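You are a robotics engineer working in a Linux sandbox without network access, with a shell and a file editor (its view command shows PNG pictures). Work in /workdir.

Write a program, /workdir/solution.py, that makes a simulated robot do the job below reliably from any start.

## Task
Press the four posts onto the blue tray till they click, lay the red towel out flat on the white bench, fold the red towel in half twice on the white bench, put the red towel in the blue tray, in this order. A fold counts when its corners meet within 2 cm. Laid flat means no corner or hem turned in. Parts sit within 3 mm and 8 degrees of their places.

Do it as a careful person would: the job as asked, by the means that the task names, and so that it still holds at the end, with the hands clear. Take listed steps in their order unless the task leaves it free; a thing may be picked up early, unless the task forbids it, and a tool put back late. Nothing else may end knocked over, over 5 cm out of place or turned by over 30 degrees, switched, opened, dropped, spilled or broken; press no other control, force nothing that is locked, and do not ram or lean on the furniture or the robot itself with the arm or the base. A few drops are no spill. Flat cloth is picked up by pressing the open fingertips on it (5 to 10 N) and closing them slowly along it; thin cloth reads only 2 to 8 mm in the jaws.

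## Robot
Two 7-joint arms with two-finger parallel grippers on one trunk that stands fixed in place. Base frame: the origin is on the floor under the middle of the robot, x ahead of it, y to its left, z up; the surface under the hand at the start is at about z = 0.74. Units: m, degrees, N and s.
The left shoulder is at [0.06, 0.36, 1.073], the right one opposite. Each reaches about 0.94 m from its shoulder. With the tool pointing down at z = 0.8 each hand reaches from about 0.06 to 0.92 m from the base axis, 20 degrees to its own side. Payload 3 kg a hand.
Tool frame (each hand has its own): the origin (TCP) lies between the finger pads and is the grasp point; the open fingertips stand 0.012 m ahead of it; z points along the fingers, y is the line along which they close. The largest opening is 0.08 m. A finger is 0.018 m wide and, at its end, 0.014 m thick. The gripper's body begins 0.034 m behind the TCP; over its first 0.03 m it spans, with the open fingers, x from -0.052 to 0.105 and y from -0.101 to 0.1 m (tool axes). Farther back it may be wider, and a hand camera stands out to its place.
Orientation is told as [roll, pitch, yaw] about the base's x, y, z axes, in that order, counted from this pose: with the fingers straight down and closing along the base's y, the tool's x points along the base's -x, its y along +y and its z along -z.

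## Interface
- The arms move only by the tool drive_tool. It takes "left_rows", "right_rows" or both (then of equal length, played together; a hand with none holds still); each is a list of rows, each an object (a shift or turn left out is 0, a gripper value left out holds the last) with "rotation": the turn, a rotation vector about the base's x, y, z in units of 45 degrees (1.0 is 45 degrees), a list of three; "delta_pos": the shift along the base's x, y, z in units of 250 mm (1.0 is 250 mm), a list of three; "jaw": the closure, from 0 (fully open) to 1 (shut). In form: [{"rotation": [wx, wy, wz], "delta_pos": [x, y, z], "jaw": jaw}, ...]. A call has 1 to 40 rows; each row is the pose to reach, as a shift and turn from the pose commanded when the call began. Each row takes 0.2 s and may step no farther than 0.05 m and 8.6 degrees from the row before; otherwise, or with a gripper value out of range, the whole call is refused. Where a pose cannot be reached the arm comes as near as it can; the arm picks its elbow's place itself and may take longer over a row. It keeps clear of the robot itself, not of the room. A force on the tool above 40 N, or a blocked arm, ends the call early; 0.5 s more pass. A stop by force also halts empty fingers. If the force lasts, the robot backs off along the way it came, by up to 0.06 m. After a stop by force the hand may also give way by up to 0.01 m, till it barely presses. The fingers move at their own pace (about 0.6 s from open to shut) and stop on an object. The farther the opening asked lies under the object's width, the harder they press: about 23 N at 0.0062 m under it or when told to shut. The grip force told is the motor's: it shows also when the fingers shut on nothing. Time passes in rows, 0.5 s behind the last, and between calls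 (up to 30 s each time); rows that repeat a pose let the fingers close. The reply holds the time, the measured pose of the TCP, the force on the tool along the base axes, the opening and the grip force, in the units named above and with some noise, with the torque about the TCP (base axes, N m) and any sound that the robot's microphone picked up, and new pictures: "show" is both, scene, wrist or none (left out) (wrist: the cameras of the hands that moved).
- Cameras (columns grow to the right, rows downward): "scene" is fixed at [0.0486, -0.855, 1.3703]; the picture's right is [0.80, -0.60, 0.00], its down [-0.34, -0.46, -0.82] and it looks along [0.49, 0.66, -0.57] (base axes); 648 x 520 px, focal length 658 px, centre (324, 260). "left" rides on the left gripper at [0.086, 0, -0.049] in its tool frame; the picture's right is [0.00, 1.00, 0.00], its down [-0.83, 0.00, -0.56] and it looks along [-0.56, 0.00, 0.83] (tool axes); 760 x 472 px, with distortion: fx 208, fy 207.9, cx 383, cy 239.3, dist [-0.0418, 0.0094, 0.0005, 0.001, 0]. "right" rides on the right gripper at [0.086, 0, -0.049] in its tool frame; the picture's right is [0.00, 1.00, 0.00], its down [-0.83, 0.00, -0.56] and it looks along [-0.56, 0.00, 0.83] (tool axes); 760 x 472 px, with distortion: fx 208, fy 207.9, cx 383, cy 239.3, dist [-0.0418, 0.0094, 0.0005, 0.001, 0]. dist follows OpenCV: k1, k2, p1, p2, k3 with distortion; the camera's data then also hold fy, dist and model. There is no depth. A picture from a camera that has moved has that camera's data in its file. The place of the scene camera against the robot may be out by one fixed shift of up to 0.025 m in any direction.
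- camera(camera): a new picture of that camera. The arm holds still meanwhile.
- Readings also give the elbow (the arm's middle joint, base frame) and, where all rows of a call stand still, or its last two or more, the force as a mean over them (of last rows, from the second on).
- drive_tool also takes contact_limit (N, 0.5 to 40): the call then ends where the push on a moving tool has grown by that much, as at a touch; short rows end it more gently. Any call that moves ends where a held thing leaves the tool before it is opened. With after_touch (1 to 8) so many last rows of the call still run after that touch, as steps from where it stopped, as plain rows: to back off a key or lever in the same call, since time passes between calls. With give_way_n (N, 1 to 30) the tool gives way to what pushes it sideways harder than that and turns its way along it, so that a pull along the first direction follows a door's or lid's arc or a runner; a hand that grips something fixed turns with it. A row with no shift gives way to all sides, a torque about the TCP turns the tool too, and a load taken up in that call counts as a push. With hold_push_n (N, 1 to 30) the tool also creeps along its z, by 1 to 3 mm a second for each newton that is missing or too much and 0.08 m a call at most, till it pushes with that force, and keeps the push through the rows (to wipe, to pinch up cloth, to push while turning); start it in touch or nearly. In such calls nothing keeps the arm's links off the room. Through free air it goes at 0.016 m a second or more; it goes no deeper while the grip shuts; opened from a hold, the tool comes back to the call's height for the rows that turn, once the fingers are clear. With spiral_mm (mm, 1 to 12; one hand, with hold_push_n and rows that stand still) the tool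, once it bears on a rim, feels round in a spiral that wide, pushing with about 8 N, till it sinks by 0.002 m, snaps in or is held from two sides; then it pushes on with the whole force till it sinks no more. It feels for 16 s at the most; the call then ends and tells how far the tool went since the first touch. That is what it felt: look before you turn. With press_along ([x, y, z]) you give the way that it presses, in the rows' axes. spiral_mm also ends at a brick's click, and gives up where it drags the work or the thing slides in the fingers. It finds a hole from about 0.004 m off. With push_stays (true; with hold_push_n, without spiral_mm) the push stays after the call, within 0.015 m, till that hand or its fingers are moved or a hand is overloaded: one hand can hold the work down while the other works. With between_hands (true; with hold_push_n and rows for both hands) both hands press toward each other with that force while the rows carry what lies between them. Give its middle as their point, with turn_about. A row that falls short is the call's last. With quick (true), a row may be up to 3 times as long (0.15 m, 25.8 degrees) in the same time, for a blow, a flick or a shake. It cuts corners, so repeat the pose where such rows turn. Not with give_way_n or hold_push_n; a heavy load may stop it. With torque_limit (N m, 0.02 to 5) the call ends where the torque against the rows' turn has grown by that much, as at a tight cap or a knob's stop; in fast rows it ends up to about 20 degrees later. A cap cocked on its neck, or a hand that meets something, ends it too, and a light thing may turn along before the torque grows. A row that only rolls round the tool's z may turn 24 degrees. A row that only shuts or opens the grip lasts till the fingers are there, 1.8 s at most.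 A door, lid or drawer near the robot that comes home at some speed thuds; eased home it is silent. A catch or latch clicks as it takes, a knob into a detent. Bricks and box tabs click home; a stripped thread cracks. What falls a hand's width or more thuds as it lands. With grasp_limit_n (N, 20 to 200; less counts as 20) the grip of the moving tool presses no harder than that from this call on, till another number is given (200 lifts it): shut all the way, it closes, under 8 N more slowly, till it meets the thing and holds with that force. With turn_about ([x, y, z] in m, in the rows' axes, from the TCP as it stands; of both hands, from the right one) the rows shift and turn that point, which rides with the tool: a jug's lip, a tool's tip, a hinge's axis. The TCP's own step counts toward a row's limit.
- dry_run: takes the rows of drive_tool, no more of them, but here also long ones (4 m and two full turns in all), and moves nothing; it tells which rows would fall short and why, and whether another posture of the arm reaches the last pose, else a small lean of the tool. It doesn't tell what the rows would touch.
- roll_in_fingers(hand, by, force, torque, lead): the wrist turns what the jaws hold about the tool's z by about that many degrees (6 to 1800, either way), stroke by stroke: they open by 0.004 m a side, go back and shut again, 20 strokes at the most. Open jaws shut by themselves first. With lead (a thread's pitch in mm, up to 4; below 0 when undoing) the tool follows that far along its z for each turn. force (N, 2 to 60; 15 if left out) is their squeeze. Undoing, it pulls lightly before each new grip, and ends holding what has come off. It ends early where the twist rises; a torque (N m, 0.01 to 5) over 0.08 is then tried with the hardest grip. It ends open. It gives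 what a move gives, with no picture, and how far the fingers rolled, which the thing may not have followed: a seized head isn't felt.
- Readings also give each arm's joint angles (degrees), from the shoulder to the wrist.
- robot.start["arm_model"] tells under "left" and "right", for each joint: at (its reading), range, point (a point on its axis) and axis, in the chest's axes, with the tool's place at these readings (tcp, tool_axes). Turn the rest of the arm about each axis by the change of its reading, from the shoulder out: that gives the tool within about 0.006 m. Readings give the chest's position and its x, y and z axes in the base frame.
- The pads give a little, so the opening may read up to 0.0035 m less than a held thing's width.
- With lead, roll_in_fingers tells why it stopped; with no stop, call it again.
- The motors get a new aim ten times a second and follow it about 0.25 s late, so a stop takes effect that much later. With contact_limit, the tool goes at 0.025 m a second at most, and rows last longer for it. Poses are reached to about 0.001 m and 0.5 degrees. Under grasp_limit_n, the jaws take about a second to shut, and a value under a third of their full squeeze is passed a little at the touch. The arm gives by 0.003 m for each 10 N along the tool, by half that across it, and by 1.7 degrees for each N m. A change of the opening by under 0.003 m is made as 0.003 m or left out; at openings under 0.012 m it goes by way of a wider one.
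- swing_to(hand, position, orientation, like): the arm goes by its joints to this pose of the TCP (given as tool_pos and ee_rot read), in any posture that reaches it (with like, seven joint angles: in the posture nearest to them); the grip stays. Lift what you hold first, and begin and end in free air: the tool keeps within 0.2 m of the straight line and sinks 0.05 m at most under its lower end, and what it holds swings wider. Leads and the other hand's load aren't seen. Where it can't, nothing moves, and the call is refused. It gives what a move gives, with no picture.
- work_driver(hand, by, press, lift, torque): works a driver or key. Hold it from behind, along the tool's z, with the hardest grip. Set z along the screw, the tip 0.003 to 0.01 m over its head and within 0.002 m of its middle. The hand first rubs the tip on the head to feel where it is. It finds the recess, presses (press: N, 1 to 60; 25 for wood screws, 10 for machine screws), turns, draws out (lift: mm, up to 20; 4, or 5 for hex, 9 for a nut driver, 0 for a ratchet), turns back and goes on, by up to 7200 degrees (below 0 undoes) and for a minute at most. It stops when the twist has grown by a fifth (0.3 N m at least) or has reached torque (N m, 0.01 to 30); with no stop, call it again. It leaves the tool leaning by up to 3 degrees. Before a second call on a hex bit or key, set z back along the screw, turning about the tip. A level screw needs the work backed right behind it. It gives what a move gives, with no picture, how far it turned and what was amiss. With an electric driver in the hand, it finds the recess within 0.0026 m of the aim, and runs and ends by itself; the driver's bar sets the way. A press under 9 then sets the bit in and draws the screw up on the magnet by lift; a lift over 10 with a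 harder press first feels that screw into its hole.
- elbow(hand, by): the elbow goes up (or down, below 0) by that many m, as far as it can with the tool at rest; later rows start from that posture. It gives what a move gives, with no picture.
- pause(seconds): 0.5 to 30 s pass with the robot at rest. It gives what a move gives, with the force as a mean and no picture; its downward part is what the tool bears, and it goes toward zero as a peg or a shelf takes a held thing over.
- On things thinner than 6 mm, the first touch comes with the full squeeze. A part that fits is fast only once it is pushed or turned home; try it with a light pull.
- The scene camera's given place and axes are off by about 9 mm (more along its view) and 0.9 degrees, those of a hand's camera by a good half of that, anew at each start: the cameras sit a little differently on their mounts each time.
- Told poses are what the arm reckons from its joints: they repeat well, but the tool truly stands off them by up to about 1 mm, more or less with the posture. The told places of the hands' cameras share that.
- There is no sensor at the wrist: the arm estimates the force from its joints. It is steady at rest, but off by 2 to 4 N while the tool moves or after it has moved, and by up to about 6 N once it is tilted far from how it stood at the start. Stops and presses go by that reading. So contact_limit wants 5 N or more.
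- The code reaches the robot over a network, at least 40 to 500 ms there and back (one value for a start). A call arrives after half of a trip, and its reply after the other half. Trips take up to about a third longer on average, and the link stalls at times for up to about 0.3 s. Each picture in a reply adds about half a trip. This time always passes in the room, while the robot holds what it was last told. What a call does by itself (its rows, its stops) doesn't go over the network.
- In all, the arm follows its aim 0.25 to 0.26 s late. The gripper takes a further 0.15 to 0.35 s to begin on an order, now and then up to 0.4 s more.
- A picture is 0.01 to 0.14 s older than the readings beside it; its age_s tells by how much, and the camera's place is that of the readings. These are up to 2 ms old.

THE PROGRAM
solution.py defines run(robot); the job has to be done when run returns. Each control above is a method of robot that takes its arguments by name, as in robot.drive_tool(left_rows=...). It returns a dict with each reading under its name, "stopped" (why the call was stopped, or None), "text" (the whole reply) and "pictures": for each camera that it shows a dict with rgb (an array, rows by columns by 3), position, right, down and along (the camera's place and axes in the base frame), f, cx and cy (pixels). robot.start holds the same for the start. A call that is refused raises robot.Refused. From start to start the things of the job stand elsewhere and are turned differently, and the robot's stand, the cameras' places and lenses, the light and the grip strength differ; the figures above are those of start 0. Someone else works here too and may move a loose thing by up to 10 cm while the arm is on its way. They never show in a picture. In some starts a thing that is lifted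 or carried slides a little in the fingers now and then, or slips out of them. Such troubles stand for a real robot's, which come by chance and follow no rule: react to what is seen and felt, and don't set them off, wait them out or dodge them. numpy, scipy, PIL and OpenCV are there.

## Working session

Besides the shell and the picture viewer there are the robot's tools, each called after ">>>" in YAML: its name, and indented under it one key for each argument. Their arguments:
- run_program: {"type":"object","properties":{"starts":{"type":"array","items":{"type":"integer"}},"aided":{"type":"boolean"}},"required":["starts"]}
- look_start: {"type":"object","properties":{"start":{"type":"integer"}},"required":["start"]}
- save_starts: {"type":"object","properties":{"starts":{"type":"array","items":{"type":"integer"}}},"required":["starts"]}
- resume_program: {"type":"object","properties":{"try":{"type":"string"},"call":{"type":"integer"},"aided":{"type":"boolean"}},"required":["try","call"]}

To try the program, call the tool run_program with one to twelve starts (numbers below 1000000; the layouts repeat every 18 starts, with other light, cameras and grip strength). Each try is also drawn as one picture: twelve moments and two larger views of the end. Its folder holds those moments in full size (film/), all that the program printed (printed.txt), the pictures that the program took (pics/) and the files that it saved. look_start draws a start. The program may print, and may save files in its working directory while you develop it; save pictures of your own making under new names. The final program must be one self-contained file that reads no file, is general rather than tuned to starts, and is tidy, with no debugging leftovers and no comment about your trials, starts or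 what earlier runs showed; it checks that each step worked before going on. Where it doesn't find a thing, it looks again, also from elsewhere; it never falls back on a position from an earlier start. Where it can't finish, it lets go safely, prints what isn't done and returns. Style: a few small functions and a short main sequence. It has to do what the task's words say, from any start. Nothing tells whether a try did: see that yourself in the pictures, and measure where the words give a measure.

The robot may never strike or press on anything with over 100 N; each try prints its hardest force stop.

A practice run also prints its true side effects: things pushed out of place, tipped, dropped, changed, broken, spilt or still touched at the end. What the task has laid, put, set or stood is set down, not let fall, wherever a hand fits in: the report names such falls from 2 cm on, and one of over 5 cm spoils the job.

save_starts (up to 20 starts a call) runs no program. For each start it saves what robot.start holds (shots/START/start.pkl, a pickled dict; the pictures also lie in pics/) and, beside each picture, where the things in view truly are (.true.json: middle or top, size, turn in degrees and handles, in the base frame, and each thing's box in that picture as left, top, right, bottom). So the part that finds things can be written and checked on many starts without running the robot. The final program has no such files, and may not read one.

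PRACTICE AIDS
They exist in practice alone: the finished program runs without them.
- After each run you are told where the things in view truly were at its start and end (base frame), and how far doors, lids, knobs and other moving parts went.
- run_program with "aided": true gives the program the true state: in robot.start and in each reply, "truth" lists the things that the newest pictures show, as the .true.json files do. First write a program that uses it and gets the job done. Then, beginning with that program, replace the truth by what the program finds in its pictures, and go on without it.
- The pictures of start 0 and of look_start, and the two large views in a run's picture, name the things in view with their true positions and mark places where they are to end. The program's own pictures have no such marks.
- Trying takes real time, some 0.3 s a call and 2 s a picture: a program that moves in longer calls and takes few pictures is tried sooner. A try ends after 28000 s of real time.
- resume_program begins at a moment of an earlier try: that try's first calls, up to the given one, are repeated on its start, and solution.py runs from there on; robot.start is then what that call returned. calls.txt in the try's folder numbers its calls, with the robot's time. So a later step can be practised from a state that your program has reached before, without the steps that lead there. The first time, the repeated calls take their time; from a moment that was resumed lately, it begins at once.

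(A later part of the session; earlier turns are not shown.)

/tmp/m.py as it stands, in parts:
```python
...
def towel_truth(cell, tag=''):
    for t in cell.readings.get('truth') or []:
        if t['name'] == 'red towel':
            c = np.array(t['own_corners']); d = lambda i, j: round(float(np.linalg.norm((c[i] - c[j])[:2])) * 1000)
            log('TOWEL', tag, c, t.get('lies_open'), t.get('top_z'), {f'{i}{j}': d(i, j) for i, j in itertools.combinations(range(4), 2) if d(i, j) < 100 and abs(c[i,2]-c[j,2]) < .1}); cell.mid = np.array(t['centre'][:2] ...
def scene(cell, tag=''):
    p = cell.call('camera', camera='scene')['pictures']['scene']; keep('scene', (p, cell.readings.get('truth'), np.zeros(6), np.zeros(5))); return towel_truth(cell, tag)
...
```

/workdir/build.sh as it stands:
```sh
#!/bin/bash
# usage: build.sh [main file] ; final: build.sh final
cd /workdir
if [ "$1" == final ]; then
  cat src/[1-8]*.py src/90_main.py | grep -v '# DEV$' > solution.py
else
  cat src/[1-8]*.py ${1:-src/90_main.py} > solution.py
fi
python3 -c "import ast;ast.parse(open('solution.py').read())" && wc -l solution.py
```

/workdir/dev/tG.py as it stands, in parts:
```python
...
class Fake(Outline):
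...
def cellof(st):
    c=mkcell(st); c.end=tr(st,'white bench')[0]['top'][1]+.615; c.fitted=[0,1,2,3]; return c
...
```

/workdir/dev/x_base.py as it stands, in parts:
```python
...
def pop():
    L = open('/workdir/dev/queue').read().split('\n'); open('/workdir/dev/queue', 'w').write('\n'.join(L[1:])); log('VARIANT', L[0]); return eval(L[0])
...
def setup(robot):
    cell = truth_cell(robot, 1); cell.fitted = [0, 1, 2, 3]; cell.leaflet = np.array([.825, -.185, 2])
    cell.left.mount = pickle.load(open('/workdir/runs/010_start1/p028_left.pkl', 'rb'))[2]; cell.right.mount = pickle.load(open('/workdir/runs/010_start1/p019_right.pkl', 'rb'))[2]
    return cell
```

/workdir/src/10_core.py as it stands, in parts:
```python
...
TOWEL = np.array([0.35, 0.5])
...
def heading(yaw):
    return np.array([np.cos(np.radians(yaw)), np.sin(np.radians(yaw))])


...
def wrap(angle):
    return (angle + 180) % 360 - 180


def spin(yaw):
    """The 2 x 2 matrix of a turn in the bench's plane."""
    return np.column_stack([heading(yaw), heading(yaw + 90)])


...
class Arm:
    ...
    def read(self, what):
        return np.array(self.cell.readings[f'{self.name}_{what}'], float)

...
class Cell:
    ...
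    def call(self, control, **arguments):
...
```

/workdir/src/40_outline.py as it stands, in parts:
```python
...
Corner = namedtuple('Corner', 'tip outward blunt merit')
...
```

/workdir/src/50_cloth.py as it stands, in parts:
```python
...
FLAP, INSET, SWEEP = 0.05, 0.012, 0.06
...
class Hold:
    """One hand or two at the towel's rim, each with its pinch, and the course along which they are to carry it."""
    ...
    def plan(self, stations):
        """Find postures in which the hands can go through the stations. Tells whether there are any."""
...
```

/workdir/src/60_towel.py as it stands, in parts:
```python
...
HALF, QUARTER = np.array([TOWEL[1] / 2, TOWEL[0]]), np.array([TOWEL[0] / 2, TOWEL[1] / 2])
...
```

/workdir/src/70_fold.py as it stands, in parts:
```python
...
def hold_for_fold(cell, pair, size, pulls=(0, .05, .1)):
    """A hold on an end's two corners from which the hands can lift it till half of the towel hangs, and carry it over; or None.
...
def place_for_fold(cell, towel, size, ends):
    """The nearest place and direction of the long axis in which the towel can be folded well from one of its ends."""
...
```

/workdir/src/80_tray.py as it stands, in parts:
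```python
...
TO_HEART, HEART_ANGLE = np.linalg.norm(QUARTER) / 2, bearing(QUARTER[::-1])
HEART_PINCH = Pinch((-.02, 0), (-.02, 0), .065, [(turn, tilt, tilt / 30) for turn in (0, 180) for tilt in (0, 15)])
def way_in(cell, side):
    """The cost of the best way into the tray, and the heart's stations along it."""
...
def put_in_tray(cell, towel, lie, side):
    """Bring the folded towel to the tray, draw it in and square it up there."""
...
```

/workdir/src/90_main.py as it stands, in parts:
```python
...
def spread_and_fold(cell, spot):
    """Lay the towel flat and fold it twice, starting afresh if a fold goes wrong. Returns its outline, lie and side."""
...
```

```bash
cd /workdir && cat src/30_posts.py && cat dev/x_base.py dev/x9.py && cat dev/off.py && head -40 dev/tG.py && cat dev/lg.sh dev/pv.py dev/pw.py
```

```text
# ---------------------------------------------------------------- looking round

def first(things):
    return next((thing for thing in things if thing is not None), None)


def overviews(arm, ys):
    """Pictures from high over the front of the bench, taken as they are asked for."""
    for y in ys:
        if arm.swing([[(.42, y, 1.08, 0, 15)]]) is not None:
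            yield arm.look()


def locate_tray(cell):
    """Look for the tray with the right hand, from over its last place and then from elsewhere."""
    for view in overviews(cell.right, np.array([0, .15, -.15, .3]) + (-.3 if cell.tray is None else cell.tray[1])):
        tray, cell.leaflet = find_tray(view), first([find_leaflet(view), cell.leaflet])
        if tray is not None:
            if cell.tray is not None:
                tray[2] = cell.tray[2] + wrap(2 * (tray[2] - cell.tray[2])) / 2
            cell.tray = tray
            log('tray', tray, 'leaflet', cell.leaflet)  # DEV
            return view
    raise Unfinished('the tray was not found')


def survey(cell):
    """Find the tray, the leaflet and the bench's edge, and correct both cameras on the posts."""
    views = [View(cell.robot.start['pictures'][name]) for name in ('right', 'left', 'scene')]
    cell.tray, cell.leaflet = first(map(find_tray, views)), first(map(find_leaflet, views[:2]))
    if cell.tray is not None:
        cell.left.park()
    view = locate_tray(cell)
    if cell.leaflet is None:
        closer = (cell.right.look_at(cell.tray[:2] + [.2, y], .4) for y in (.1, 0))
        cell.leaflet = first(map(find_leaflet, filter(None, closer)))
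    cell.front, cell.end = find_front(view, cell.tray[1] + .2), cell.tray[1] + BENCH_LEFT
    x, y = np.mean([post[:2] for post, _, _ in find_posts(cell, view)] or [cell.tray[:2] + [0, .3]], 0)
    views = {}
    for arm in (cell.left, cell.right):
        arm.other.park()
        views[arm] = list(overviews(arm, [y + .1 * arm.side]))
        for yaw, tilt, z in ((-60, 10, .92), (60, 10, .92), (0, 30, 1.0)):
            ways = [[(*([min(x, reach), y] + .03 * heading(yaw)), z, yaw, tilt)] for reach in (.62, .55, .48)]
            if arm.swing(ways, extra=[0, 1, 2]) is not None:
                views[arm].append(arm.look())
    cell.loose = calibrate(cell, views)
    cell.heap = first(find_heap(cell, view) for view in views[cell.left])
    locate_tray(cell)


# ---------------------------------------------------------------- the posts

# A lying post is taken with the hand leaning toward its socket; a quarter turn then stands it on the socket.
PICK_TILT, FIT_TILT = -27, 63
GRIP_HEIGHT, GRIP_BACK, POST_OPENING = 0.0165, 0.0065, 0.042
AXIS_OFFSET, SOCKET_DROP = GRIP_HEIGHT - POST_RADIUS, GRIP_BACK + POST_LENGTH / 2
# Grips are (tilt, turn from the post's axis); a post that is hemmed in is taken by its ends.
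FIT_GRIP, ANY_GRIP = [(PICK_TILT, 0)], list(itertools.product((10, -10, -27, 30), (0, 180)))
END_GRIP = list(itertools.product((0, 20, -20), (90, -90)))


def way_down(pose):
    return [raised(pose, height) for height in (.15, .07, 0)]


def way_to_post(cell, post, tilt=PICK_TILT, flip=0):
    spot = post[:2] - GRIP_BACK * heading(post[2]) * abs(heading(flip)[0])
    return way_down([*spot, floor_at(cell, post[:2]) + GRIP_HEIGHT, post[2] + flip, tilt])


def opening_for(flip):
    return POST_OPENING if abs(heading(flip)[0]) > .5 else .074


def holds_post(arm):
    return arm.read('grip_force') > 5 and arm.read('grip_width') > .0155


def take_post(cell, arm, post, way):
    """Go down a way and take the post, if it still lies there as believed. Tells whether it is held."""
    opening = opening_for(way[0, 3] - post[2])
    arm.move(way[1:2], opening=opening)
    view, floor = arm.look(), floor_at(cell, post[:2])
    core = rings([(x, .6 * POST_RADIUS) for x in np.linspace(-.023, .025, 9)], (-90, 0, 90))
    there = shows_yellow(view, lying(post, core, floor))
    log('there', there, socket_signs(view, post + [0, 0, 180], floor))  # DEV
    if there and socket_signs(view, post + [0, 0, 180], floor)[1] > .02:
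        cell.loose.append(post + [0, 0, 180])
    elif there:
        arm.move([raised(way[2], .028)])
        if not arm.move(way[2:], contact_limit=12)['stopped']:
            arm.set_jaws([0, 0])
        if not holds_post(arm):
            arm.set_jaws([opening])
    arm.move(way[:1], speed=.15)
    return holds_post(arm)


def lay_post_down(cell, arm, tilt, flip):
    """Lay the held post on a free spot, turned so that the right hand can take it well. Returns its pose."""
    spots = level_grid(cell.front + np.arange(.08, .34, .04), cell.tray[1] + np.arange(.1, .7, .04))[..., :2].reshape(-1, 2)
    room = np.min([cell.beside_tray(spots), cell.from_heap(spots),
                   *(np.linalg.norm(spots - post[:2], axis=1) for post in cell.loose)], 0)
    reach = np.abs(np.linalg.norm(spots - cell.right.shoulder, axis=1) - .55)
    for spot in spots[np.argsort(.1 * reach - np.minimum(room, .09))[:16]]:
        picks = [way_to_post(cell, np.array([*spot, yaw])) for yaw in range(0, 360, 30)]
        handy = cell.right.plan(picks, swing=False, worst=1, opening=POST_OPENING, alone=True)
        ways = [way_to_post(cell, np.array([*spot, way[0, 3]]), tilt, flip) for _, _, way in handy]
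        way = arm.swing(ways, worst=1.5, opening=opening_for(flip)) if ways else None
        if way is not None:
            arm.move([raised(way[2], .045)])
            arm.move(way[2:], contact_limit=12)
            arm.set_jaws([opening_for(flip) - .012, opening_for(flip)])
            arm.move(way[:1])
            return np.array([*spot, way[0, 3] - flip])
    raise Unfinished('there is no room to lay a post down')


def held_offset(arm, view):
    """Where the held post stands from the TCP; None if it has slid or leans, or shows its hole."""
    pose = arm.pose
    top = pose[2] + POST_LENGTH - SOCKET_DROP - .006
    for outline in view.outlines(is_yellow, 600):
        middle, length, width, _ = box_round(view.spots(outline, top))
        if np.linalg.norm(middle - pose[:2]) < .02: log('held', (middle - pose[:2]) @ spin(pose[3]), length, width)  # DEV
        crown = level_grid(middle[0] + np.linspace(-.004, .004, 5), middle[1] + np.linspace(-.004, .004, 5), top)
        if np.linalg.norm(middle - pose[:2] + AXIS_OFFSET * heading(pose[3])) < .0045 and length < 1.15 * width:
            shade = view.sample(crown)[..., 0]
            return middle - pose[:2] if shade.min() > .6 * shade.max() and shows_yellow(view, crown) else None
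    return None


def push_home(arm, seat):
    """Lower the post over its pin, feeling for the pin if it lands on it, and press. Tells whether it clicked."""
    arm.move([raised(seat, .04), raised(seat, .022)], speed=.1)
    replies = [arm.move([raised(seat, .005)], speed=.02, contact_limit=8)]
    feel = {'spiral_mm': 4} if arm.pose[2] > seat[2] + .009 else {}
    for options in ({'hold_push_n': 22, **feel}, {'hold_push_n': 30}):
        if not any('snap' in reply.get('heard', '') for reply in replies) and (feel or arm.pose[2] > seat[2] - .008):
            replies.append(arm.cell.call('drive_tool', right_rows=[{}] * 7, press_along=[0, 0, -1], **options))
            feel = {}
    return any('snap' in reply.get('heard', '') for reply in replies)


def fit_post(cell, index):
    """Press the post in the right hand onto a pin. Tells whether it clicked home."""
    arm = cell.right
    for _ in range(2):
        guess, ways = cell.pins()[index], []
        for yaw in range(0, 360, 10):
            seat = np.array([*(guess + AXIS_OFFSET * heading(yaw)), TRAY_RIM + SOCKET_DROP, yaw, FIT_TILT])
            beside = seat + [*(.045 * heading(yaw)), .04, 0, 0]
            ways.append([raised(beside, .1), beside, raised(seat, .04), seat])
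        way = arm.swing(ways, opening=.034)
        if way is None or not holds_post(arm):
            return False
        arm.move(way[1:2])
        view = arm.look()
        pin, offset = find_pin(view, guess), held_offset(arm, view)
        log('pin', pin, guess, offset)  # DEV
        clicked = pin is not None and offset is not None and push_home(arm, np.array([*(pin - offset), *way[-1, 2:]]))
        if clicked:
            arm.set_jaws([.034, .034])
            cell.fitted.append(index)
            cell.tray[:2] += (pin - guess) / 2
        arm.move([[*arm.pose[:2], way[1, 2], *way[1, 3:]], way[0]], speed=.12)
        if clicked or offset is None:
            return clicked
        locate_tray(cell)
    return False


def reach_for_post(cell):
    """Swing over the nearest post that can be taken for fitting, else over one that can be taken at all."""
    posts = sorted(cell.loose, key=lambda post: np.linalg.norm(post[:2] - cell.right.shoulder))
    for grips, arm in [(FIT_GRIP, cell.right), *itertools.product((ANY_GRIP, END_GRIP), (cell.right, cell.left))]:
        options = {'worst': 1.3 if grips is FIT_GRIP else 2.5, 'opening': opening_for(grips[0][1])}
        for post in posts:
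            cell.loose = [other for other in posts if other is not post]
            ways = [way_to_post(cell, post, *grip) for grip in grips]
            if arm.plan(ways, swing=False, alone=True, **options):
                arm.other.park()
                way = arm.swing(ways, **options)
                if way is not None:
                    return arm, post, way, grips is FIT_GRIP
    raise Unfinished(f'{4 - len(cell.fitted)} of the posts could not be found or reached')


def look_for_posts(cell, last):
    """Look at the loose posts afresh: from close over a spot, and from further round if some are missing."""
    sights = []
    cell.left.park()
    rounds = [(cell.tray[:2] + shift, .36) for shift in ((0, .25), (0, 0), (-.1, .4), (.15, .35))]
    for spot, distance in [(last, .26), *rounds]:
        view = cell.right.look_at(spot, distance, yaws=(-30, 0, 30))
        sights += find_posts(cell, view) if view else []
        cell.loose = []
        for post, _, _ in sorted(sights, key=lambda sight: -len(sight[1])):
            if all(np.linalg.norm(post[:2] - known[:2]) > .018 for known in cell.loose):
                cell.loose.append(post)
        if len(cell.loose) + len(cell.fitted) >= 4:
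            break
    log('posts', np.array(cell.loose))  # DEV


def fit_posts(cell):
    """Press the four posts home, the far pins first. A post that lies unhandily is first laid elsewhere."""
    last = cell.tray[:2] + [0, .25]
    for _ in range(18):
        if len(cell.loose) + len(cell.fitted) < 4:
            look_for_posts(cell, last)
        arm, post, way, for_fitting = reach_for_post(cell)
        last = post[:2]
        if take_post(cell, arm, post, way) and for_fitting:
            bare = set(range(4)) - set(cell.fitted)
            fit_post(cell, max(bare, key=lambda index: np.linalg.norm(cell.pins()[index] - arm.shoulder)))
        if holds_post(arm):
            cell.loose.append(lay_post_down(cell, arm, way[0, 4], way[0, 3] - post[2]))
        if len(cell.fitted) == 4:
            return
    raise Unfinished(f'{4 - len(cell.fitted)} of the posts could not be fitted')


def truth_cell(robot, st):
    import json
    s = pickle.load(open(f'/workdir/shots/{st % 18}/start.pkl', 'rb'))
    if 'arm_model' not in robot.start:
        robot.start['arm_model'] = s['arm_model']; robot.start.setdefault('chest position', s['chest position'])
    cell = Cell(robot)
    T = {t['name']: t for c in ('scene', 'left', 'right') for t in json.load(open(f'/workdir/shots/{st % 18}/pics/000_{c}.true.json'))['things']}
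    cell.tray = np.array([*T['blue tray']['centre'][:2], T['blue tray']['yaw']])
    cell.front, cell.end = T['white bench']['top'][0] - .338, T['white bench']['top'][1] + .615
    for a in (cell.left, cell.right): a.yaw = a.read('ee_rot')[2]
    return cell
def pop():
    L = open('/workdir/dev/queue').read().split('\n'); open('/workdir/dev/queue', 'w').write('\n'.join(L[1:])); log('VARIANT', L[0]); return eval(L[0])
def run(robot):
    try: experiment(robot)
    except Exception: log(traceback.format_exc()); print('FAILED')
def setup(robot):
    cell = truth_cell(robot, 1); cell.fitted = [0, 1, 2, 3]; cell.leaflet = np.array([.825, -.185, 2])
    cell.left.mount = pickle.load(open('/workdir/runs/010_start1/p028_left.pkl', 'rb'))[2]; cell.right.mount = pickle.load(open('/workdir/runs/010_start1/p019_right.pkl', 'rb'))[2]
    return cell
def experiment(robot):
    cell = setup(robot); f, k = pop(); f(cell, **k)
def see(cell, d=.42):
    cell.call('camera', camera='scene'); towel_truth(cell); t = look_at_towel(cell, cell.mid, d); log('BOX', *box_round(t.rim)); return t
STRIP = np.array([.175, .5])
def fold(cell, pairs, length, **k):
    hold = min(filter(None, [hold_by_end(cell, p, length, **k) for p in pairs]), key=lambda h: h.cost)
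    assert hold.take(); carry_over(hold); return hold.start[3]
def b1(cell, inset=.075):
    t = see(cell); k = t.as_rectangle(TOWEL, .035); f = fold(cell, [k[1:3], k[3:] + k[:1]], .35); t = see(cell, .38)
    k = t.as_rectangle(STRIP, .035); f = fold(cell, [k[:2], k[2:]], .5, creased=f, inset=inset); t = see(cell, .33)
def b2(cell, inset=.05, lift=.225, gap=.008, depth=.05, arm='left', facing=90, creased=0):
    t = see(cell, .38); k = t.as_rectangle(STRIP, .035); yaw = box_round(t.rim)[3]; facing += wrap(2 * (yaw - facing)) / 2; arm = getattr(cell, arm)
    pair = max((k[:2], k[2:]), key=lambda p: p[0].tip @ heading(facing))
    (corner, slant), = [(c, s) for c, s in zip(pair, (45, -45)) if heading(facing - s) @ heading(creased) > 0]
    hold = Hold(cell, {arm: (corner._replace(outward=facing - slant), scoop(slant, depth, inset))}, facing); half = .25 - depth
    S = np.array([(*(hold.start[:2] - a * heading(facing)), h, facing) for a, h in [(0, .03), (0, lift), lift * heading(60), (half, .09), (half + .06, gap), (half + .12, gap)]])
    assert hold.plan(S) and hold.take()
    c0 = towel_truth(cell, 'taken'); low = np.argsort(c0[:, :2] @ heading(facing))[:2]; hold.follow(S[:2], .14); arm.look(); scene(cell, 'up'); hold.follow(S[2:3], .14); arm.look(); hold.follow(S[3:4], .14); arm.look(); c = scene(cell, 'near')
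    moved = (c[low, :2] - c0[low, :2]).mean(0); along = (c[low, :2].mean(0) - S[4, :2]) @ heading(facing) + depth - .005
    end = carried(arm, hold.grips[arm], hold.start, [S[4] + [*(spin(facing) @ [along, moved @ heading(facing + 90)]), 0, 0]])[0]; back = np.array([*heading(facing), 0, 0, 0])
    arm.move([raised(end + .01 * back, .04), end], speed=.1, ease=3); arm.look(); scene(cell, 'down')
    arm.move([end, end, end - SWEEP * back], speed=.06, opening=.03); arm.move([raised(arm.pose, .035), above(arm.pose)], speed=.12); see(cell, .3)
import glob,json,sys
exec(''.join(open(f).read() for f in sorted(glob.glob('/workdir/src/[1-8]*.py'))))
np.set_printoptions(precision=4,suppress=True,linewidth=200)
log=lambda *a: print(*a) if VERB[0] else None
VERB=[0]
def tr(st,name):
    for c in ('scene','right','left'):
        T=[t for t in json.load(open(f'/workdir/shots/{st%18}/pics/000_{c}.true.json'))['things'] if t['name']==name]
        if T: return T
class Rb: pass
def mkcell(st):
    r=Rb(); r.start=pickle.load(open(f'/workdir/shots/{st%18}/start.pkl','rb')); c=Cell(r)
    T=tr(st,'blue tray')[0]; c.tray=np.array([*T['centre'][:2],T['yaw']]); B=tr(st,'white bench')[0]['top']
    c.front=B[0]-.338; c.end=c.tray[1]+BENCH_LEFT
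    L=tr(st,'leaflet'); c.leaflet=np.array([L[0]['centre'][0]-.095,L[0]['centre'][1],L[0]['yaw']+90]) if L else None
    if c.leaflet is None: c.leaflet=np.array([c.front+.46,B[1]-.32,0])
    return c
def load(f):
    p=pickle.load(open(f,'rb')); v=View(p[0],p[2]); v.truth=p[1]; v.pose=p[3]; return v
def why(arm,ways,opening=.04,n=3):
    ways=np.array([[w[0],*w] for w in ways],float); W=np.repeat(ways,len(POSTURES),0); seeds=np.tile(POSTURES,(len(ways),1))
    seeds[:,0]-=arm.side*bearing((W[:,0,:2]-arm.shoulder).T)
    q,alive=arm.inverse(W[:,0],seeds,rounds=20); P=densify(W,.04,12); out=[]; worst=np.zeros(len(W)); wi=[None]*len(W)
    for k in range(P.shape[1]):
        if not alive.any(): break
        idx=np.where(alive)[0]; q[idx],ok=arm.inverse(P[idx,k],q[idx]); d=arm.discomfort(q[idx],opening,alone=True)
        for i,o,dd in zip(idx,ok,d):
            c,r=arm.spheres(q[i][None],opening); g=(arm.cell.clearance(c)-r)[0]
            info=(k,P.shape[1],P[i,k].round(2).tolist(),q[i].round().tolist(),'reach' if not o else 'gap %d %.3f'%(g.argmin(),g.min()))
            if not o or np.isinf(dd): alive[i]=False; out.append(info)
            elif dd>worst[i]: worst[i]=dd; wi[i]=info
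    print(arm.name,'alive',alive.sum())
    for o in sorted(out,key=lambda o:-o[0])[:3*n:3]: print('   dies',o)
    for i in sorted(np.where(alive)[0],key=lambda i:worst[i])[:1]: print('   best',worst[i].round(2),wi[i])
import sys; sys.path.insert(0,'/workdir/dev'); from mont import mont
def truthc(v):
    for t in v.truth or []:
        if t['name']=='red towel': return np.array(t['own_corners'])
def rect(v,mid,half,px,z=.742):
    half=np.zeros(2)+half
    im=v.sample(level_grid(mid[0]-np.arange(-half[0],half[0],px),mid[1]-np.arange(-half[1],half[1],px),z))
    im=np.ascontiguousarray(np.clip(im*200/max(np.percentile(im,85),1),0,255).astype(np.uint8)[...,::-1])
    return im,(lambda p: tuple(int(round(a)) for a in ((np.array(mid[:2])-np.array(p[:2])+half)/px)[::-1]))
def marks(im,to,v):
    c=truthc(v)
    if c is not None:
        for k,p in enumerate(c):
            u=to(v.spots(v.pixels(p),.742)[0]); cv2.circle(im,u,3,(0,255,0),1); cv2.putText(im,str(k),(u[0]+4,u[1]+4),0,.45,(255,0,0),1)
def fingers(im,to,x,y,yaw,op):
    for s in (-1,1):
        P=[to(np.array([x,y])+spin(yaw)@[a,s*b]) for a,b in ((-.009,op/2),(.009,op/2),(.009,op/2+.014),(-.009,op/2+.014))]
        cv2.polylines(im,[np.array(P)],True,(255,0,0),1)
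def save(ims,cols,w,h,labels=None): cv2.imwrite('/workdir/v/a.png',mont(ims,cols,w,h,labels))
exec(open('/workdir/dev/off.py').read())
towel_truth=lambda *a:None
class Fake(Outline):
    def __init__(s,mid,facing,size):
        s.middle=np.array(mid); sg=np.array([(1,-1),(1,1),(-1,1),(-1,-1)])
        s.corners=[Corner(mid+spin(facing)@(g*size[::-1]/2),facing+bearing(g),0,1) for g in sg]
        s.rim=np.array([c.tip for c in s.corners]); s.area=np.prod(size)
def cellof(st):
    c=mkcell(st); c.end=tr(st,'white bench')[0]['top'][1]+.615; c.fitted=[0,1,2,3]; return c
def room(c,t,size,f):
    rim=t.middle+(SQUARE*size[::-1])@spin(f).T
    return min(c.beside_tray(rim).min()-.02,c.before_leaflet(rim,BENCH).min()-.01,rim[:,0].min()-c.front+.0)
if __name__=='__main__':
  size=eval(sys.argv[1])
  for st in map(int,sys.argv[2:]):
    c=cellof(st); t0=time.time(); print('layout',st,c.front,c.tray)
    for f in range(-180,180,30):
        out=[]
        for x in c.front+np.array([.16,.22,.28]):
            for y in c.tray[1]+np.array([.33,.41,.49,.57]):
                t=Fake(np.array([x,y]),f,size)
                if room(c,t,size,f)<0: out.append('  x '); continue
                h=hold_by_end(c,t.corners[:2],size[1]); out.append('%4.1f'%h.cost if h else '  . ')
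            out.append('|')
        print('%4d'%f,' '.join(out))
    print(time.time()-t0)
d=$(ls -d /workdir/runs/* | tail -1); echo $d; grep -E "${1:-TOWEL|PINCH|HOLD|SHIFT|Error|line |VARIANT|REFUSED|NEAR}" $d/log.txt | sed 's/, / /g; s/0\././g' | cut -c1-${2:-220}
exec(open('/workdir/dev/off.py').read())
d=sorted(glob.glob('/workdir/runs/*'))[-1] if len(sys.argv)<4 else glob.glob('/workdir/runs/'+sys.argv[3]+'*')[0]
fs=sorted(glob.glob(d+'/p*.pkl')); sel=eval(sys.argv[1]); cols=int(sys.argv[2])
fs=[f for f in fs if int(f.split('/')[-1][1:4]) in sel]; ims=[]
for f in fs:
    v=load(f); im=np.ascontiguousarray(v.picture['rgb'][...,::-1]); im=cv2.resize(im,None,fx=2,fy=2,interpolation=cv2.INTER_CUBIC); c=truthc(v)
    if c is not None:
        for k,p in enumerate(v.pixels(c)): u=tuple((2*p+.5).round().astype(int).clip(-5000,5000).tolist()); cv2.circle(im,u,4,(0,255,0),1); cv2.putText(im,str(k),(u[0]+5,u[1]+5),0,.6,(255,255,0),2)
    ims.append(im[0:750,0:1000] if 'scene' in f else im[330:810,446:1086] if v.pose[2]<.9 else im[100:760,320:1200])
w=1560//cols; save(ims,cols,w,w*3//4,[f.split('/')[-1][:-4] for f in fs])
# pw.py cols run:n run:n ... hand pictures with true corners
exec(open('/workdir/dev/off.py').read())
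ims=[];labs=[]
for a in sys.argv[2:]:
    run,ns=a.split(':')
    for n in eval('['+ns+']'):
      for n in (n if hasattr(n,'__iter__') else [n]):
        fs=sorted(glob.glob('/workdir/runs/%s/p*.pkl'%run)); f=fs[n-1 if n>0 else n]
        v=load(f); im=np.ascontiguousarray(np.clip(v.picture['rgb']*200./np.percentile(v.picture['rgb'],90),0,255).astype(np.uint8)[...,::-1]); c=truthc(v)
        if c is not None:
            for k,p in enumerate(c):
                u=tuple(int(x) for x in np.clip(v.pixels(p),-999,9999)); cv2.circle(im,u,2,(0,255,0),1); cv2.putText(im,str(k),(u[0]+4,u[1]+4),0,.45,(255,255,0),1)
        if 'scene' not in f: im=im[110:390,200:570]
        ims.append(im); labs.append(run[1:].replace('start','')+' '+f.split('/')[-1][1:6])
save(ims,int(sys.argv[1]),315,238,labs)
```

```bash
cd /workdir && cat > dev/tL.py <<'EOF'
src=open('/workdir/dev/tG.py').read().split("if __name__")[0]; exec(src)
for st in range(18):
    c=cellof(st); out=[]
    for side in (1,-1):
        cost,S=way_in(c,side); facing=S[0,3]; lie=facing+side*HEART_ANGLE; outward=lie-side*45
        heart=Corner(S[0,:2],outward,0,1)
        holds=[Hold(c,{arm:(heart,HEART_PINCH)},facing) for arm in (c.right,c.left)]
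        st2=np.array([holds[0].start+[0,0,.012,0],*(S[1:]+[*(spin(outward)@HEART_PINCH.shut),0,0])])
        ok=[('%.1f'%h.cost if h.plan(st2) else '-') for h in holds]
        mid=S[0,:2]-TO_HEART*heading(facing)
        out.append('side %2d cost %5.1f n%d facing %4.0f mid %s R/L %s'%(side,cost,len(S),wrap(facing),np.round(mid-[c.front,c.tray[1]],2),ok))
    print(st,np.round(c.tray,2),round(c.front,3),' | '.join(out),flush=True)
EOF
time python3 dev/tL.py
```

```text
0 [  0.51  -0.42 -81.  ] 0.255 side  1 cost   0.0 n8 facing  -81 mid [0.21 0.3 ] R/L ['0.2', '-'] | side -1 cost   0.0 n8 facing  -81 mid [0.21 0.3 ] R/L ['0.3', '-']
1 [ 0.63 -0.23 88.  ] 0.355 side  1 cost   0.0 n8 facing  -92 mid [0.29 0.31] R/L ['0.0', '-'] | side -1 cost   0.0 n8 facing  -92 mid [0.29 0.31] R/L ['0.0', '-']
2 [ 0.48  0.02 91.  ] 0.255 side  1 cost   0.0 n8 facing  -89 mid [0.22 0.31] R/L ['0.0', '0.2'] | side -1 cost   0.0 n8 facing  -89 mid [0.22 0.31] R/L ['0.0', '0.2']
3 [  0.48  -0.28 102.  ] 0.255 side  1 cost   0.0 n8 facing  -78 mid [0.16 0.3 ] R/L ['0.3', '-'] | side -1 cost   0.0 n8 facing  -78 mid [0.16 0.3 ] R/L ['0.3', '-']
4 [  0.6   -0.19 177.  ] 0.305 side  1 cost   1.0 n7 facing  -93 mid [0.26 0.35] R/L ['1.0', '1.0'] | side -1 cost   1.0 n7 facing  -93 mid [0.37 0.34] R/L ['0.9', '-']
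5 [ 0.45 -0.27 75.  ] 0.255 side  1 cost   0.0 n8 facing -105 mid [0.28 0.3 ] R/L ['1.5', '0.9'] | side -1 cost   0.0 n8 facing -105 mid [0.28 0.3 ] R/L ['2.6', '0.3']
6 [  0.55  -0.25 153.  ] 0.305 side  1 cost   1.2 n7 facing -112 mid [0.33 0.35] R/L ['-', '-'] | side -1 cost   2.9 n8 facing  -52 mid [0.04 0.24] R/L ['1.0', '-']
7 [  0.71  -0.24 -88.  ] 0.455 side  1 cost   0.0 n8 facing  -88 mid [0.25 0.31] R/L ['0.0', '-'] | side -1 cost   0.0 n8 facing  -88 mid [0.25 0.31] R/L ['0.0', '-']
8 [  0.63  -0.27 -87.  ] 0.355 side  1 cost   0.0 n8 facing  -87 mid [0.26 0.31] R/L ['0.0', '-'] | side -1 cost   0.0 n8 facing  -87 mid [0.26 0.31] R/L ['0.0', '-']
9 [  0.52  -0.43 154.  ] 0.305 side  1 cost   1.0 n7 facing -116 mid [0.32 0.34] R/L ['1.4', '-'] | side -1 cost   7.0 n8 facing  -51 mid [0.01 0.24] R/L ['-', '-']
10 [   0.64   -0.32 -120.  ] 0.405 side  1 cost   0.7 n8 facing -105 mid [0.32 0.3 ] R/L ['0.1', '-'] | side -1 cost   5.4 n8 facing -105 mid [0.32 0.3 ] R/L ['0.5', '-']
11 [   0.68   -0.3  -178.  ] 0.405 side  1 cost   1.0 n7 facing  -88 mid [0.21 0.35] R/L ['1.0', '-'] | side -1 cost   1.1 n7 facing  -88 mid [0.32 0.35] R/L ['1.0', '-']
12 [ 0.6  -0.22 99.  ] 0.355 side  1 cost   0.0 n8 facing  -81 mid [0.2 0.3] R/L ['0.0', '-'] | side -1 cost   0.0 n8 facing  -81 mid [0.2 0.3] R/L ['0.0', '-']
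13 [   0.5    -0.34 -114.  ] 0.255 side  1 cost   0.3 n8 facing -104 mid [0.32 0.3 ] R/L ['1.0', '-'] | side -1 cost   0.7 n8 facing  -99 mid [0.3  0.31] R/L ['1.1', '-']
14 [ 0.64 -0.31 -2.  ] 0.405 side  1 cost   1.0 n7 facing  -92 mid [0.19 0.35] R/L ['1.0', '-'] | side -1 cost   1.2 n7 facing  -87 mid [0.28 0.35] R/L ['0.4', '-']
15 [  0.61  -0.36 126.  ] 0.405 side  1 cost   2.7 n8 facing  -69 mid [0.09 0.29] R/L ['0.5', '-'] | side -1 cost   0.4 n8 facing  -64 mid [0.07 0.28] R/L ['0.0', '-']
16 [   0.58   -0.36 -158.  ] 0.355 side  1 cost   3.2 n7 facing  -78 mid [0.09 0.32] R/L ['0.5', '-'] | side -1 cost   1.0 n7 facing  -68 mid [0.15 0.34] R/L ['1.0', '-']
17 [  0.52  -0.33 -99.  ] 0.305 side  1 cost   0.0 n8 facing  -99 mid [0.27 0.3 ] R/L ['0.1', '-'] | side -1 cost   0.0 n8 facing  -99 mid [0.27 0.3 ] R/L ['0.1', '-']
real	0m5.362s
user	0m5.287s
sys	0m0.094s
```

```bash
cd /workdir && cat > dev/tM.py <<'EOF'
src=open('/workdir/dev/tG.py').read().split("if __name__")[0]; exec(src)
for st in map(int,sys.argv[1:]):
    c=cellof(st); t0=time.time()
    t=Fake(np.array([c.front+.26,c.tray[1]+.5]),90,TOWEL)
    try:
        goal,end,lie=place_for_fold(c,t,TOWEL,[90,270])
    except Unfinished as e: print(st,'fold1 none',time.time()-t0); continue
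    t=Fake(goal,lie,TOWEL); h=hold_for_fold(c,t.corners[:2],TOWEL)
    mid=h.stations[-2,:2]+(FLAP-.125)*heading(h.start[3])
    s='%2d F1 mid %s lie %d cost %.1f pull %.2f (%.0fs)'%(st,np.round(goal-[c.front,c.tray[1]],2),lie,h.cost,np.linalg.norm(h.stations[1,:2]-h.start[:2]),time.time()-t0)
    for side in (1,-1):
        t0=time.time(); l2=lie+90+90+90*side; t=Fake(mid,l2,HALF); h2=hold_for_fold(c,t.corners[:2],HALF)
        s+=' | side %d direct %s'%(side,'%.1f'%h2.cost if h2 else '-')
        try:
            g,e,l=place_for_fold(c,t,HALF,[l2]); s+=' slide %s turn %d (%.0fs)'%(np.round(g-mid,2),wrap(l-l2),time.time()-t0)
        except Unfinished: s+=' NONE'
    print(s,flush=True)
EOF
(python3 dev/tM.py 0 1 2 3 4 5 6 7 8 > /tmp/a1 &  python3 dev/tM.py 9 10 11 12 13 14 15 16 17 > /tmp/a2; wait); cat /tmp/a1 /tmp/a2
```

```text
 0 F1 mid [0.24 0.51] lie 90 cost 1.9 pull 0.00 (2s) | side 1 direct 2.2 slide [ 0.06 -0.02] turn 0 (1s) | side -1 direct 3.3 slide [ 0.08 -0.04] turn 0 (1s)
 1 F1 mid [0.2  0.42] lie -90 cost 0.7 pull 0.00 (1s) | side 1 direct 1.7 slide [ 0.04 -0.01] turn -10 (1s) | side -1 direct 1.3 slide [ 0.   -0.07] turn 0 (1s)
2 fold1 none 4.121766090393066
 3 F1 mid [0.22 0.48] lie -90 cost 2.0 pull 0.05 (1s) | side 1 direct - slide [0.04 0.01] turn -40 (1s) | side -1 direct 4.1 slide [0.02 0.01] turn -30 (1s)
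 4 F1 mid [0.22 0.45] lie -90 cost 1.6 pull 0.05 (1s) | side 1 direct 3.4 slide [0.06 0.01] turn -20 (1s) | side -1 direct 2.6 slide [ 0.02 -0.02] turn -10 (1s)
 5 F1 mid [0.22 0.45] lie -90 cost 2.3 pull 0.05 (1s) | side 1 direct - slide [ 0.06 -0.02] turn -30 (1s) | side -1 direct 2.9 slide [ 0.04 -0.05] turn -10 (1s)
 6 F1 mid [0.22 0.48] lie -90 cost 1.7 pull 0.00 (1s) | side 1 direct 3.7 slide [ 0.06 -0.01] turn -20 (1s) | side -1 direct 2.7 slide [ 0.02 -0.01] turn -20 (1s)
 7 F1 mid [0.2  0.42] lie -90 cost 1.6 pull 0.00 (1s) | side 1 direct 1.0 slide [ 0.  -0.1] turn 0 (1s) | side -1 direct 1.1 slide [-0.06 -0.01] turn -90 (1s)
 8 F1 mid [0.2  0.45] lie -90 cost 0.7 pull 0.00 (1s) | side 1 direct 1.5 slide [ 0.04 -0.01] turn -10 (1s) | side -1 direct 1.2 slide [ 0.   -0.07] turn 0 (1s)
 9 F1 mid [0.2  0.51] lie 90 cost 1.7 pull 0.00 (2s) | side 1 direct 1.8 slide [ 0.04 -0.02] turn 0 (1s) | side -1 direct 2.9 slide [ 0.1  -0.02] turn 0 (1s)
10 F1 mid [0.2  0.51] lie -90 cost 0.6 pull 0.00 (1s) | side 1 direct 0.3 slide [ 0.   -0.07] turn 0 (1s) | side -1 direct 0.3 slide [ 0.   -0.13] turn 0 (1s)
11 F1 mid [0.2  0.48] lie -90 cost 0.6 pull 0.00 (1s) | side 1 direct 0.3 slide [ 0.   -0.07] turn 0 (1s) | side -1 direct 0.3 slide [ 0.  -0.1] turn 0 (1s)
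12 F1 mid [0.2  0.45] lie -90 cost 1.7 pull 0.00 (1s) | side 1 direct 2.0 slide [ 0.02 -0.01] turn -20 (1s) | side -1 direct 1.6 slide [ 0.02 -0.01] turn -20 (1s)
13 F1 mid [0.24 0.51] lie -90 cost 0.8 pull 0.00 (1s) | side 1 direct - slide [ 0.06 -0.01] turn -30 (1s) | side -1 direct 3.4 slide [ 0.04 -0.01] turn -10 (1s)
14 F1 mid [0.3 0.6] lie 170 cost 2.1 pull 0.05 (3s) | side 1 direct - slide [-0.1  -0.19] turn 10 (1s) | side -1 direct - slide [-0.1  -0.13] turn 10 (1s)
15 F1 mid [0.2  0.54] lie -90 cost 0.6 pull 0.00 (1s) | side 1 direct 0.3 slide [ 0.   -0.07] turn 0 (1s) | side -1 direct 0.3 slide [ 0.   -0.13] turn 0 (1s)
16 F1 mid [0.2  0.54] lie -90 cost 0.7 pull 0.00 (2s) | side 1 direct 1.5 slide [ 0.04 -0.02] turn -10 (1s) | side -1 direct 1.1 slide [ 0.   -0.07] turn 0 (1s)
17 F1 mid [0.2  0.51] lie -90 cost 0.7 pull 0.00 (1s) | side 1 direct 4.6 slide [ 0.1  -0.04] turn -10 (1s) | side -1 direct 2.9 slide [ 0.04 -0.01] turn -10 (1s)
```

```bash
cd /workdir && cat > dev/x10.py <<'EOF'
def experiment(robot):
    cell = setup(robot); f, k = pop(); f(cell, **k)
def mid(cell):
    cell.call('camera', camera='scene'); towel_truth(cell); return cell.mid
def rest(cell):
    put_in_tray(cell, *spread_and_fold(cell, mid(cell))); scene(cell, 'end')
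EOF
cat > dev/xb.sh <<'EOF'
cd /workdir; printf '%s\n' "$@" > dev/queue; cat src/90_main.py dev/x_base.py dev/x10.py > /tmp/m.py; ./build.sh /tmp/m.py
EOF
bash dev/xb.sh "rest, {}"
```

```text
1602 solution.py
```

>>> resume_program:
  try: "011_start1"
  call: 161
  aided: true

```text
start 1: the program ran to its end; ended at 1987 s after 836 calls; force stops 11, the hardest at 40 N; side effects: none; picture: runs/057_start1/film.png
truly, at the start (base frame, m): blue tray middle [0.63, -0.227, 0.755], turned 88.0 degrees; yellow post middle [0.491, 0.0, 0.75], turned -133.0 degrees; yellow post middle [0.749, 0.073, 0.75], turned 139.0 degrees; yellow post middle [0.622, 0.064, 0.75], turned -41.0 degrees; yellow post middle [0.4, -0.058, 0.75], turned 81.0 degrees; red towel middle [0.621, 0.287, 0.761], its own corners [[0.538, 0.173, 0.741], [0.605, 0.211, 0.742], [0.756, 0.262, 0.741], [0.588, 0.446, 0.741]], 24% lying open; white bench top [0.693, 0.17, 0.74], turned 90.0 degrees; towel tray top [0.63, -0.227, 0.745], turned 88.0 degrees; leaflet middle [0.914, -0.182, 0.873], turned -89.0 degrees
truly, at the end (base frame, m): blue tray middle [0.633, -0.228, 0.755], turned 89.0 degrees; yellow post middle [0.785, -0.345, 0.784], turned -139.0 degrees; yellow post middle [0.477, -0.339, 0.784], turned 48.0 degrees; yellow post middle [0.481, -0.111, 0.784], turned 119.0 degrees; yellow post middle [0.789, -0.117, 0.784], turned 139.0 degrees; red towel middle [0.63, -0.228, 0.751], its own corners [[0.567, -0.275, 0.749], [0.72, -0.148, 0.762], [0.761, -0.133, 0.748], [0.743, -0.148, 0.771]], 25% lying open; white bench top [0.693, 0.17, 0.74], turned 90.0 degrees; towel tray top [0.633, -0.228, 0.745], turned 89.0 degrees; leaflet middle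 [0.914, -0.182, 0.873], turned -89.0 degrees
```

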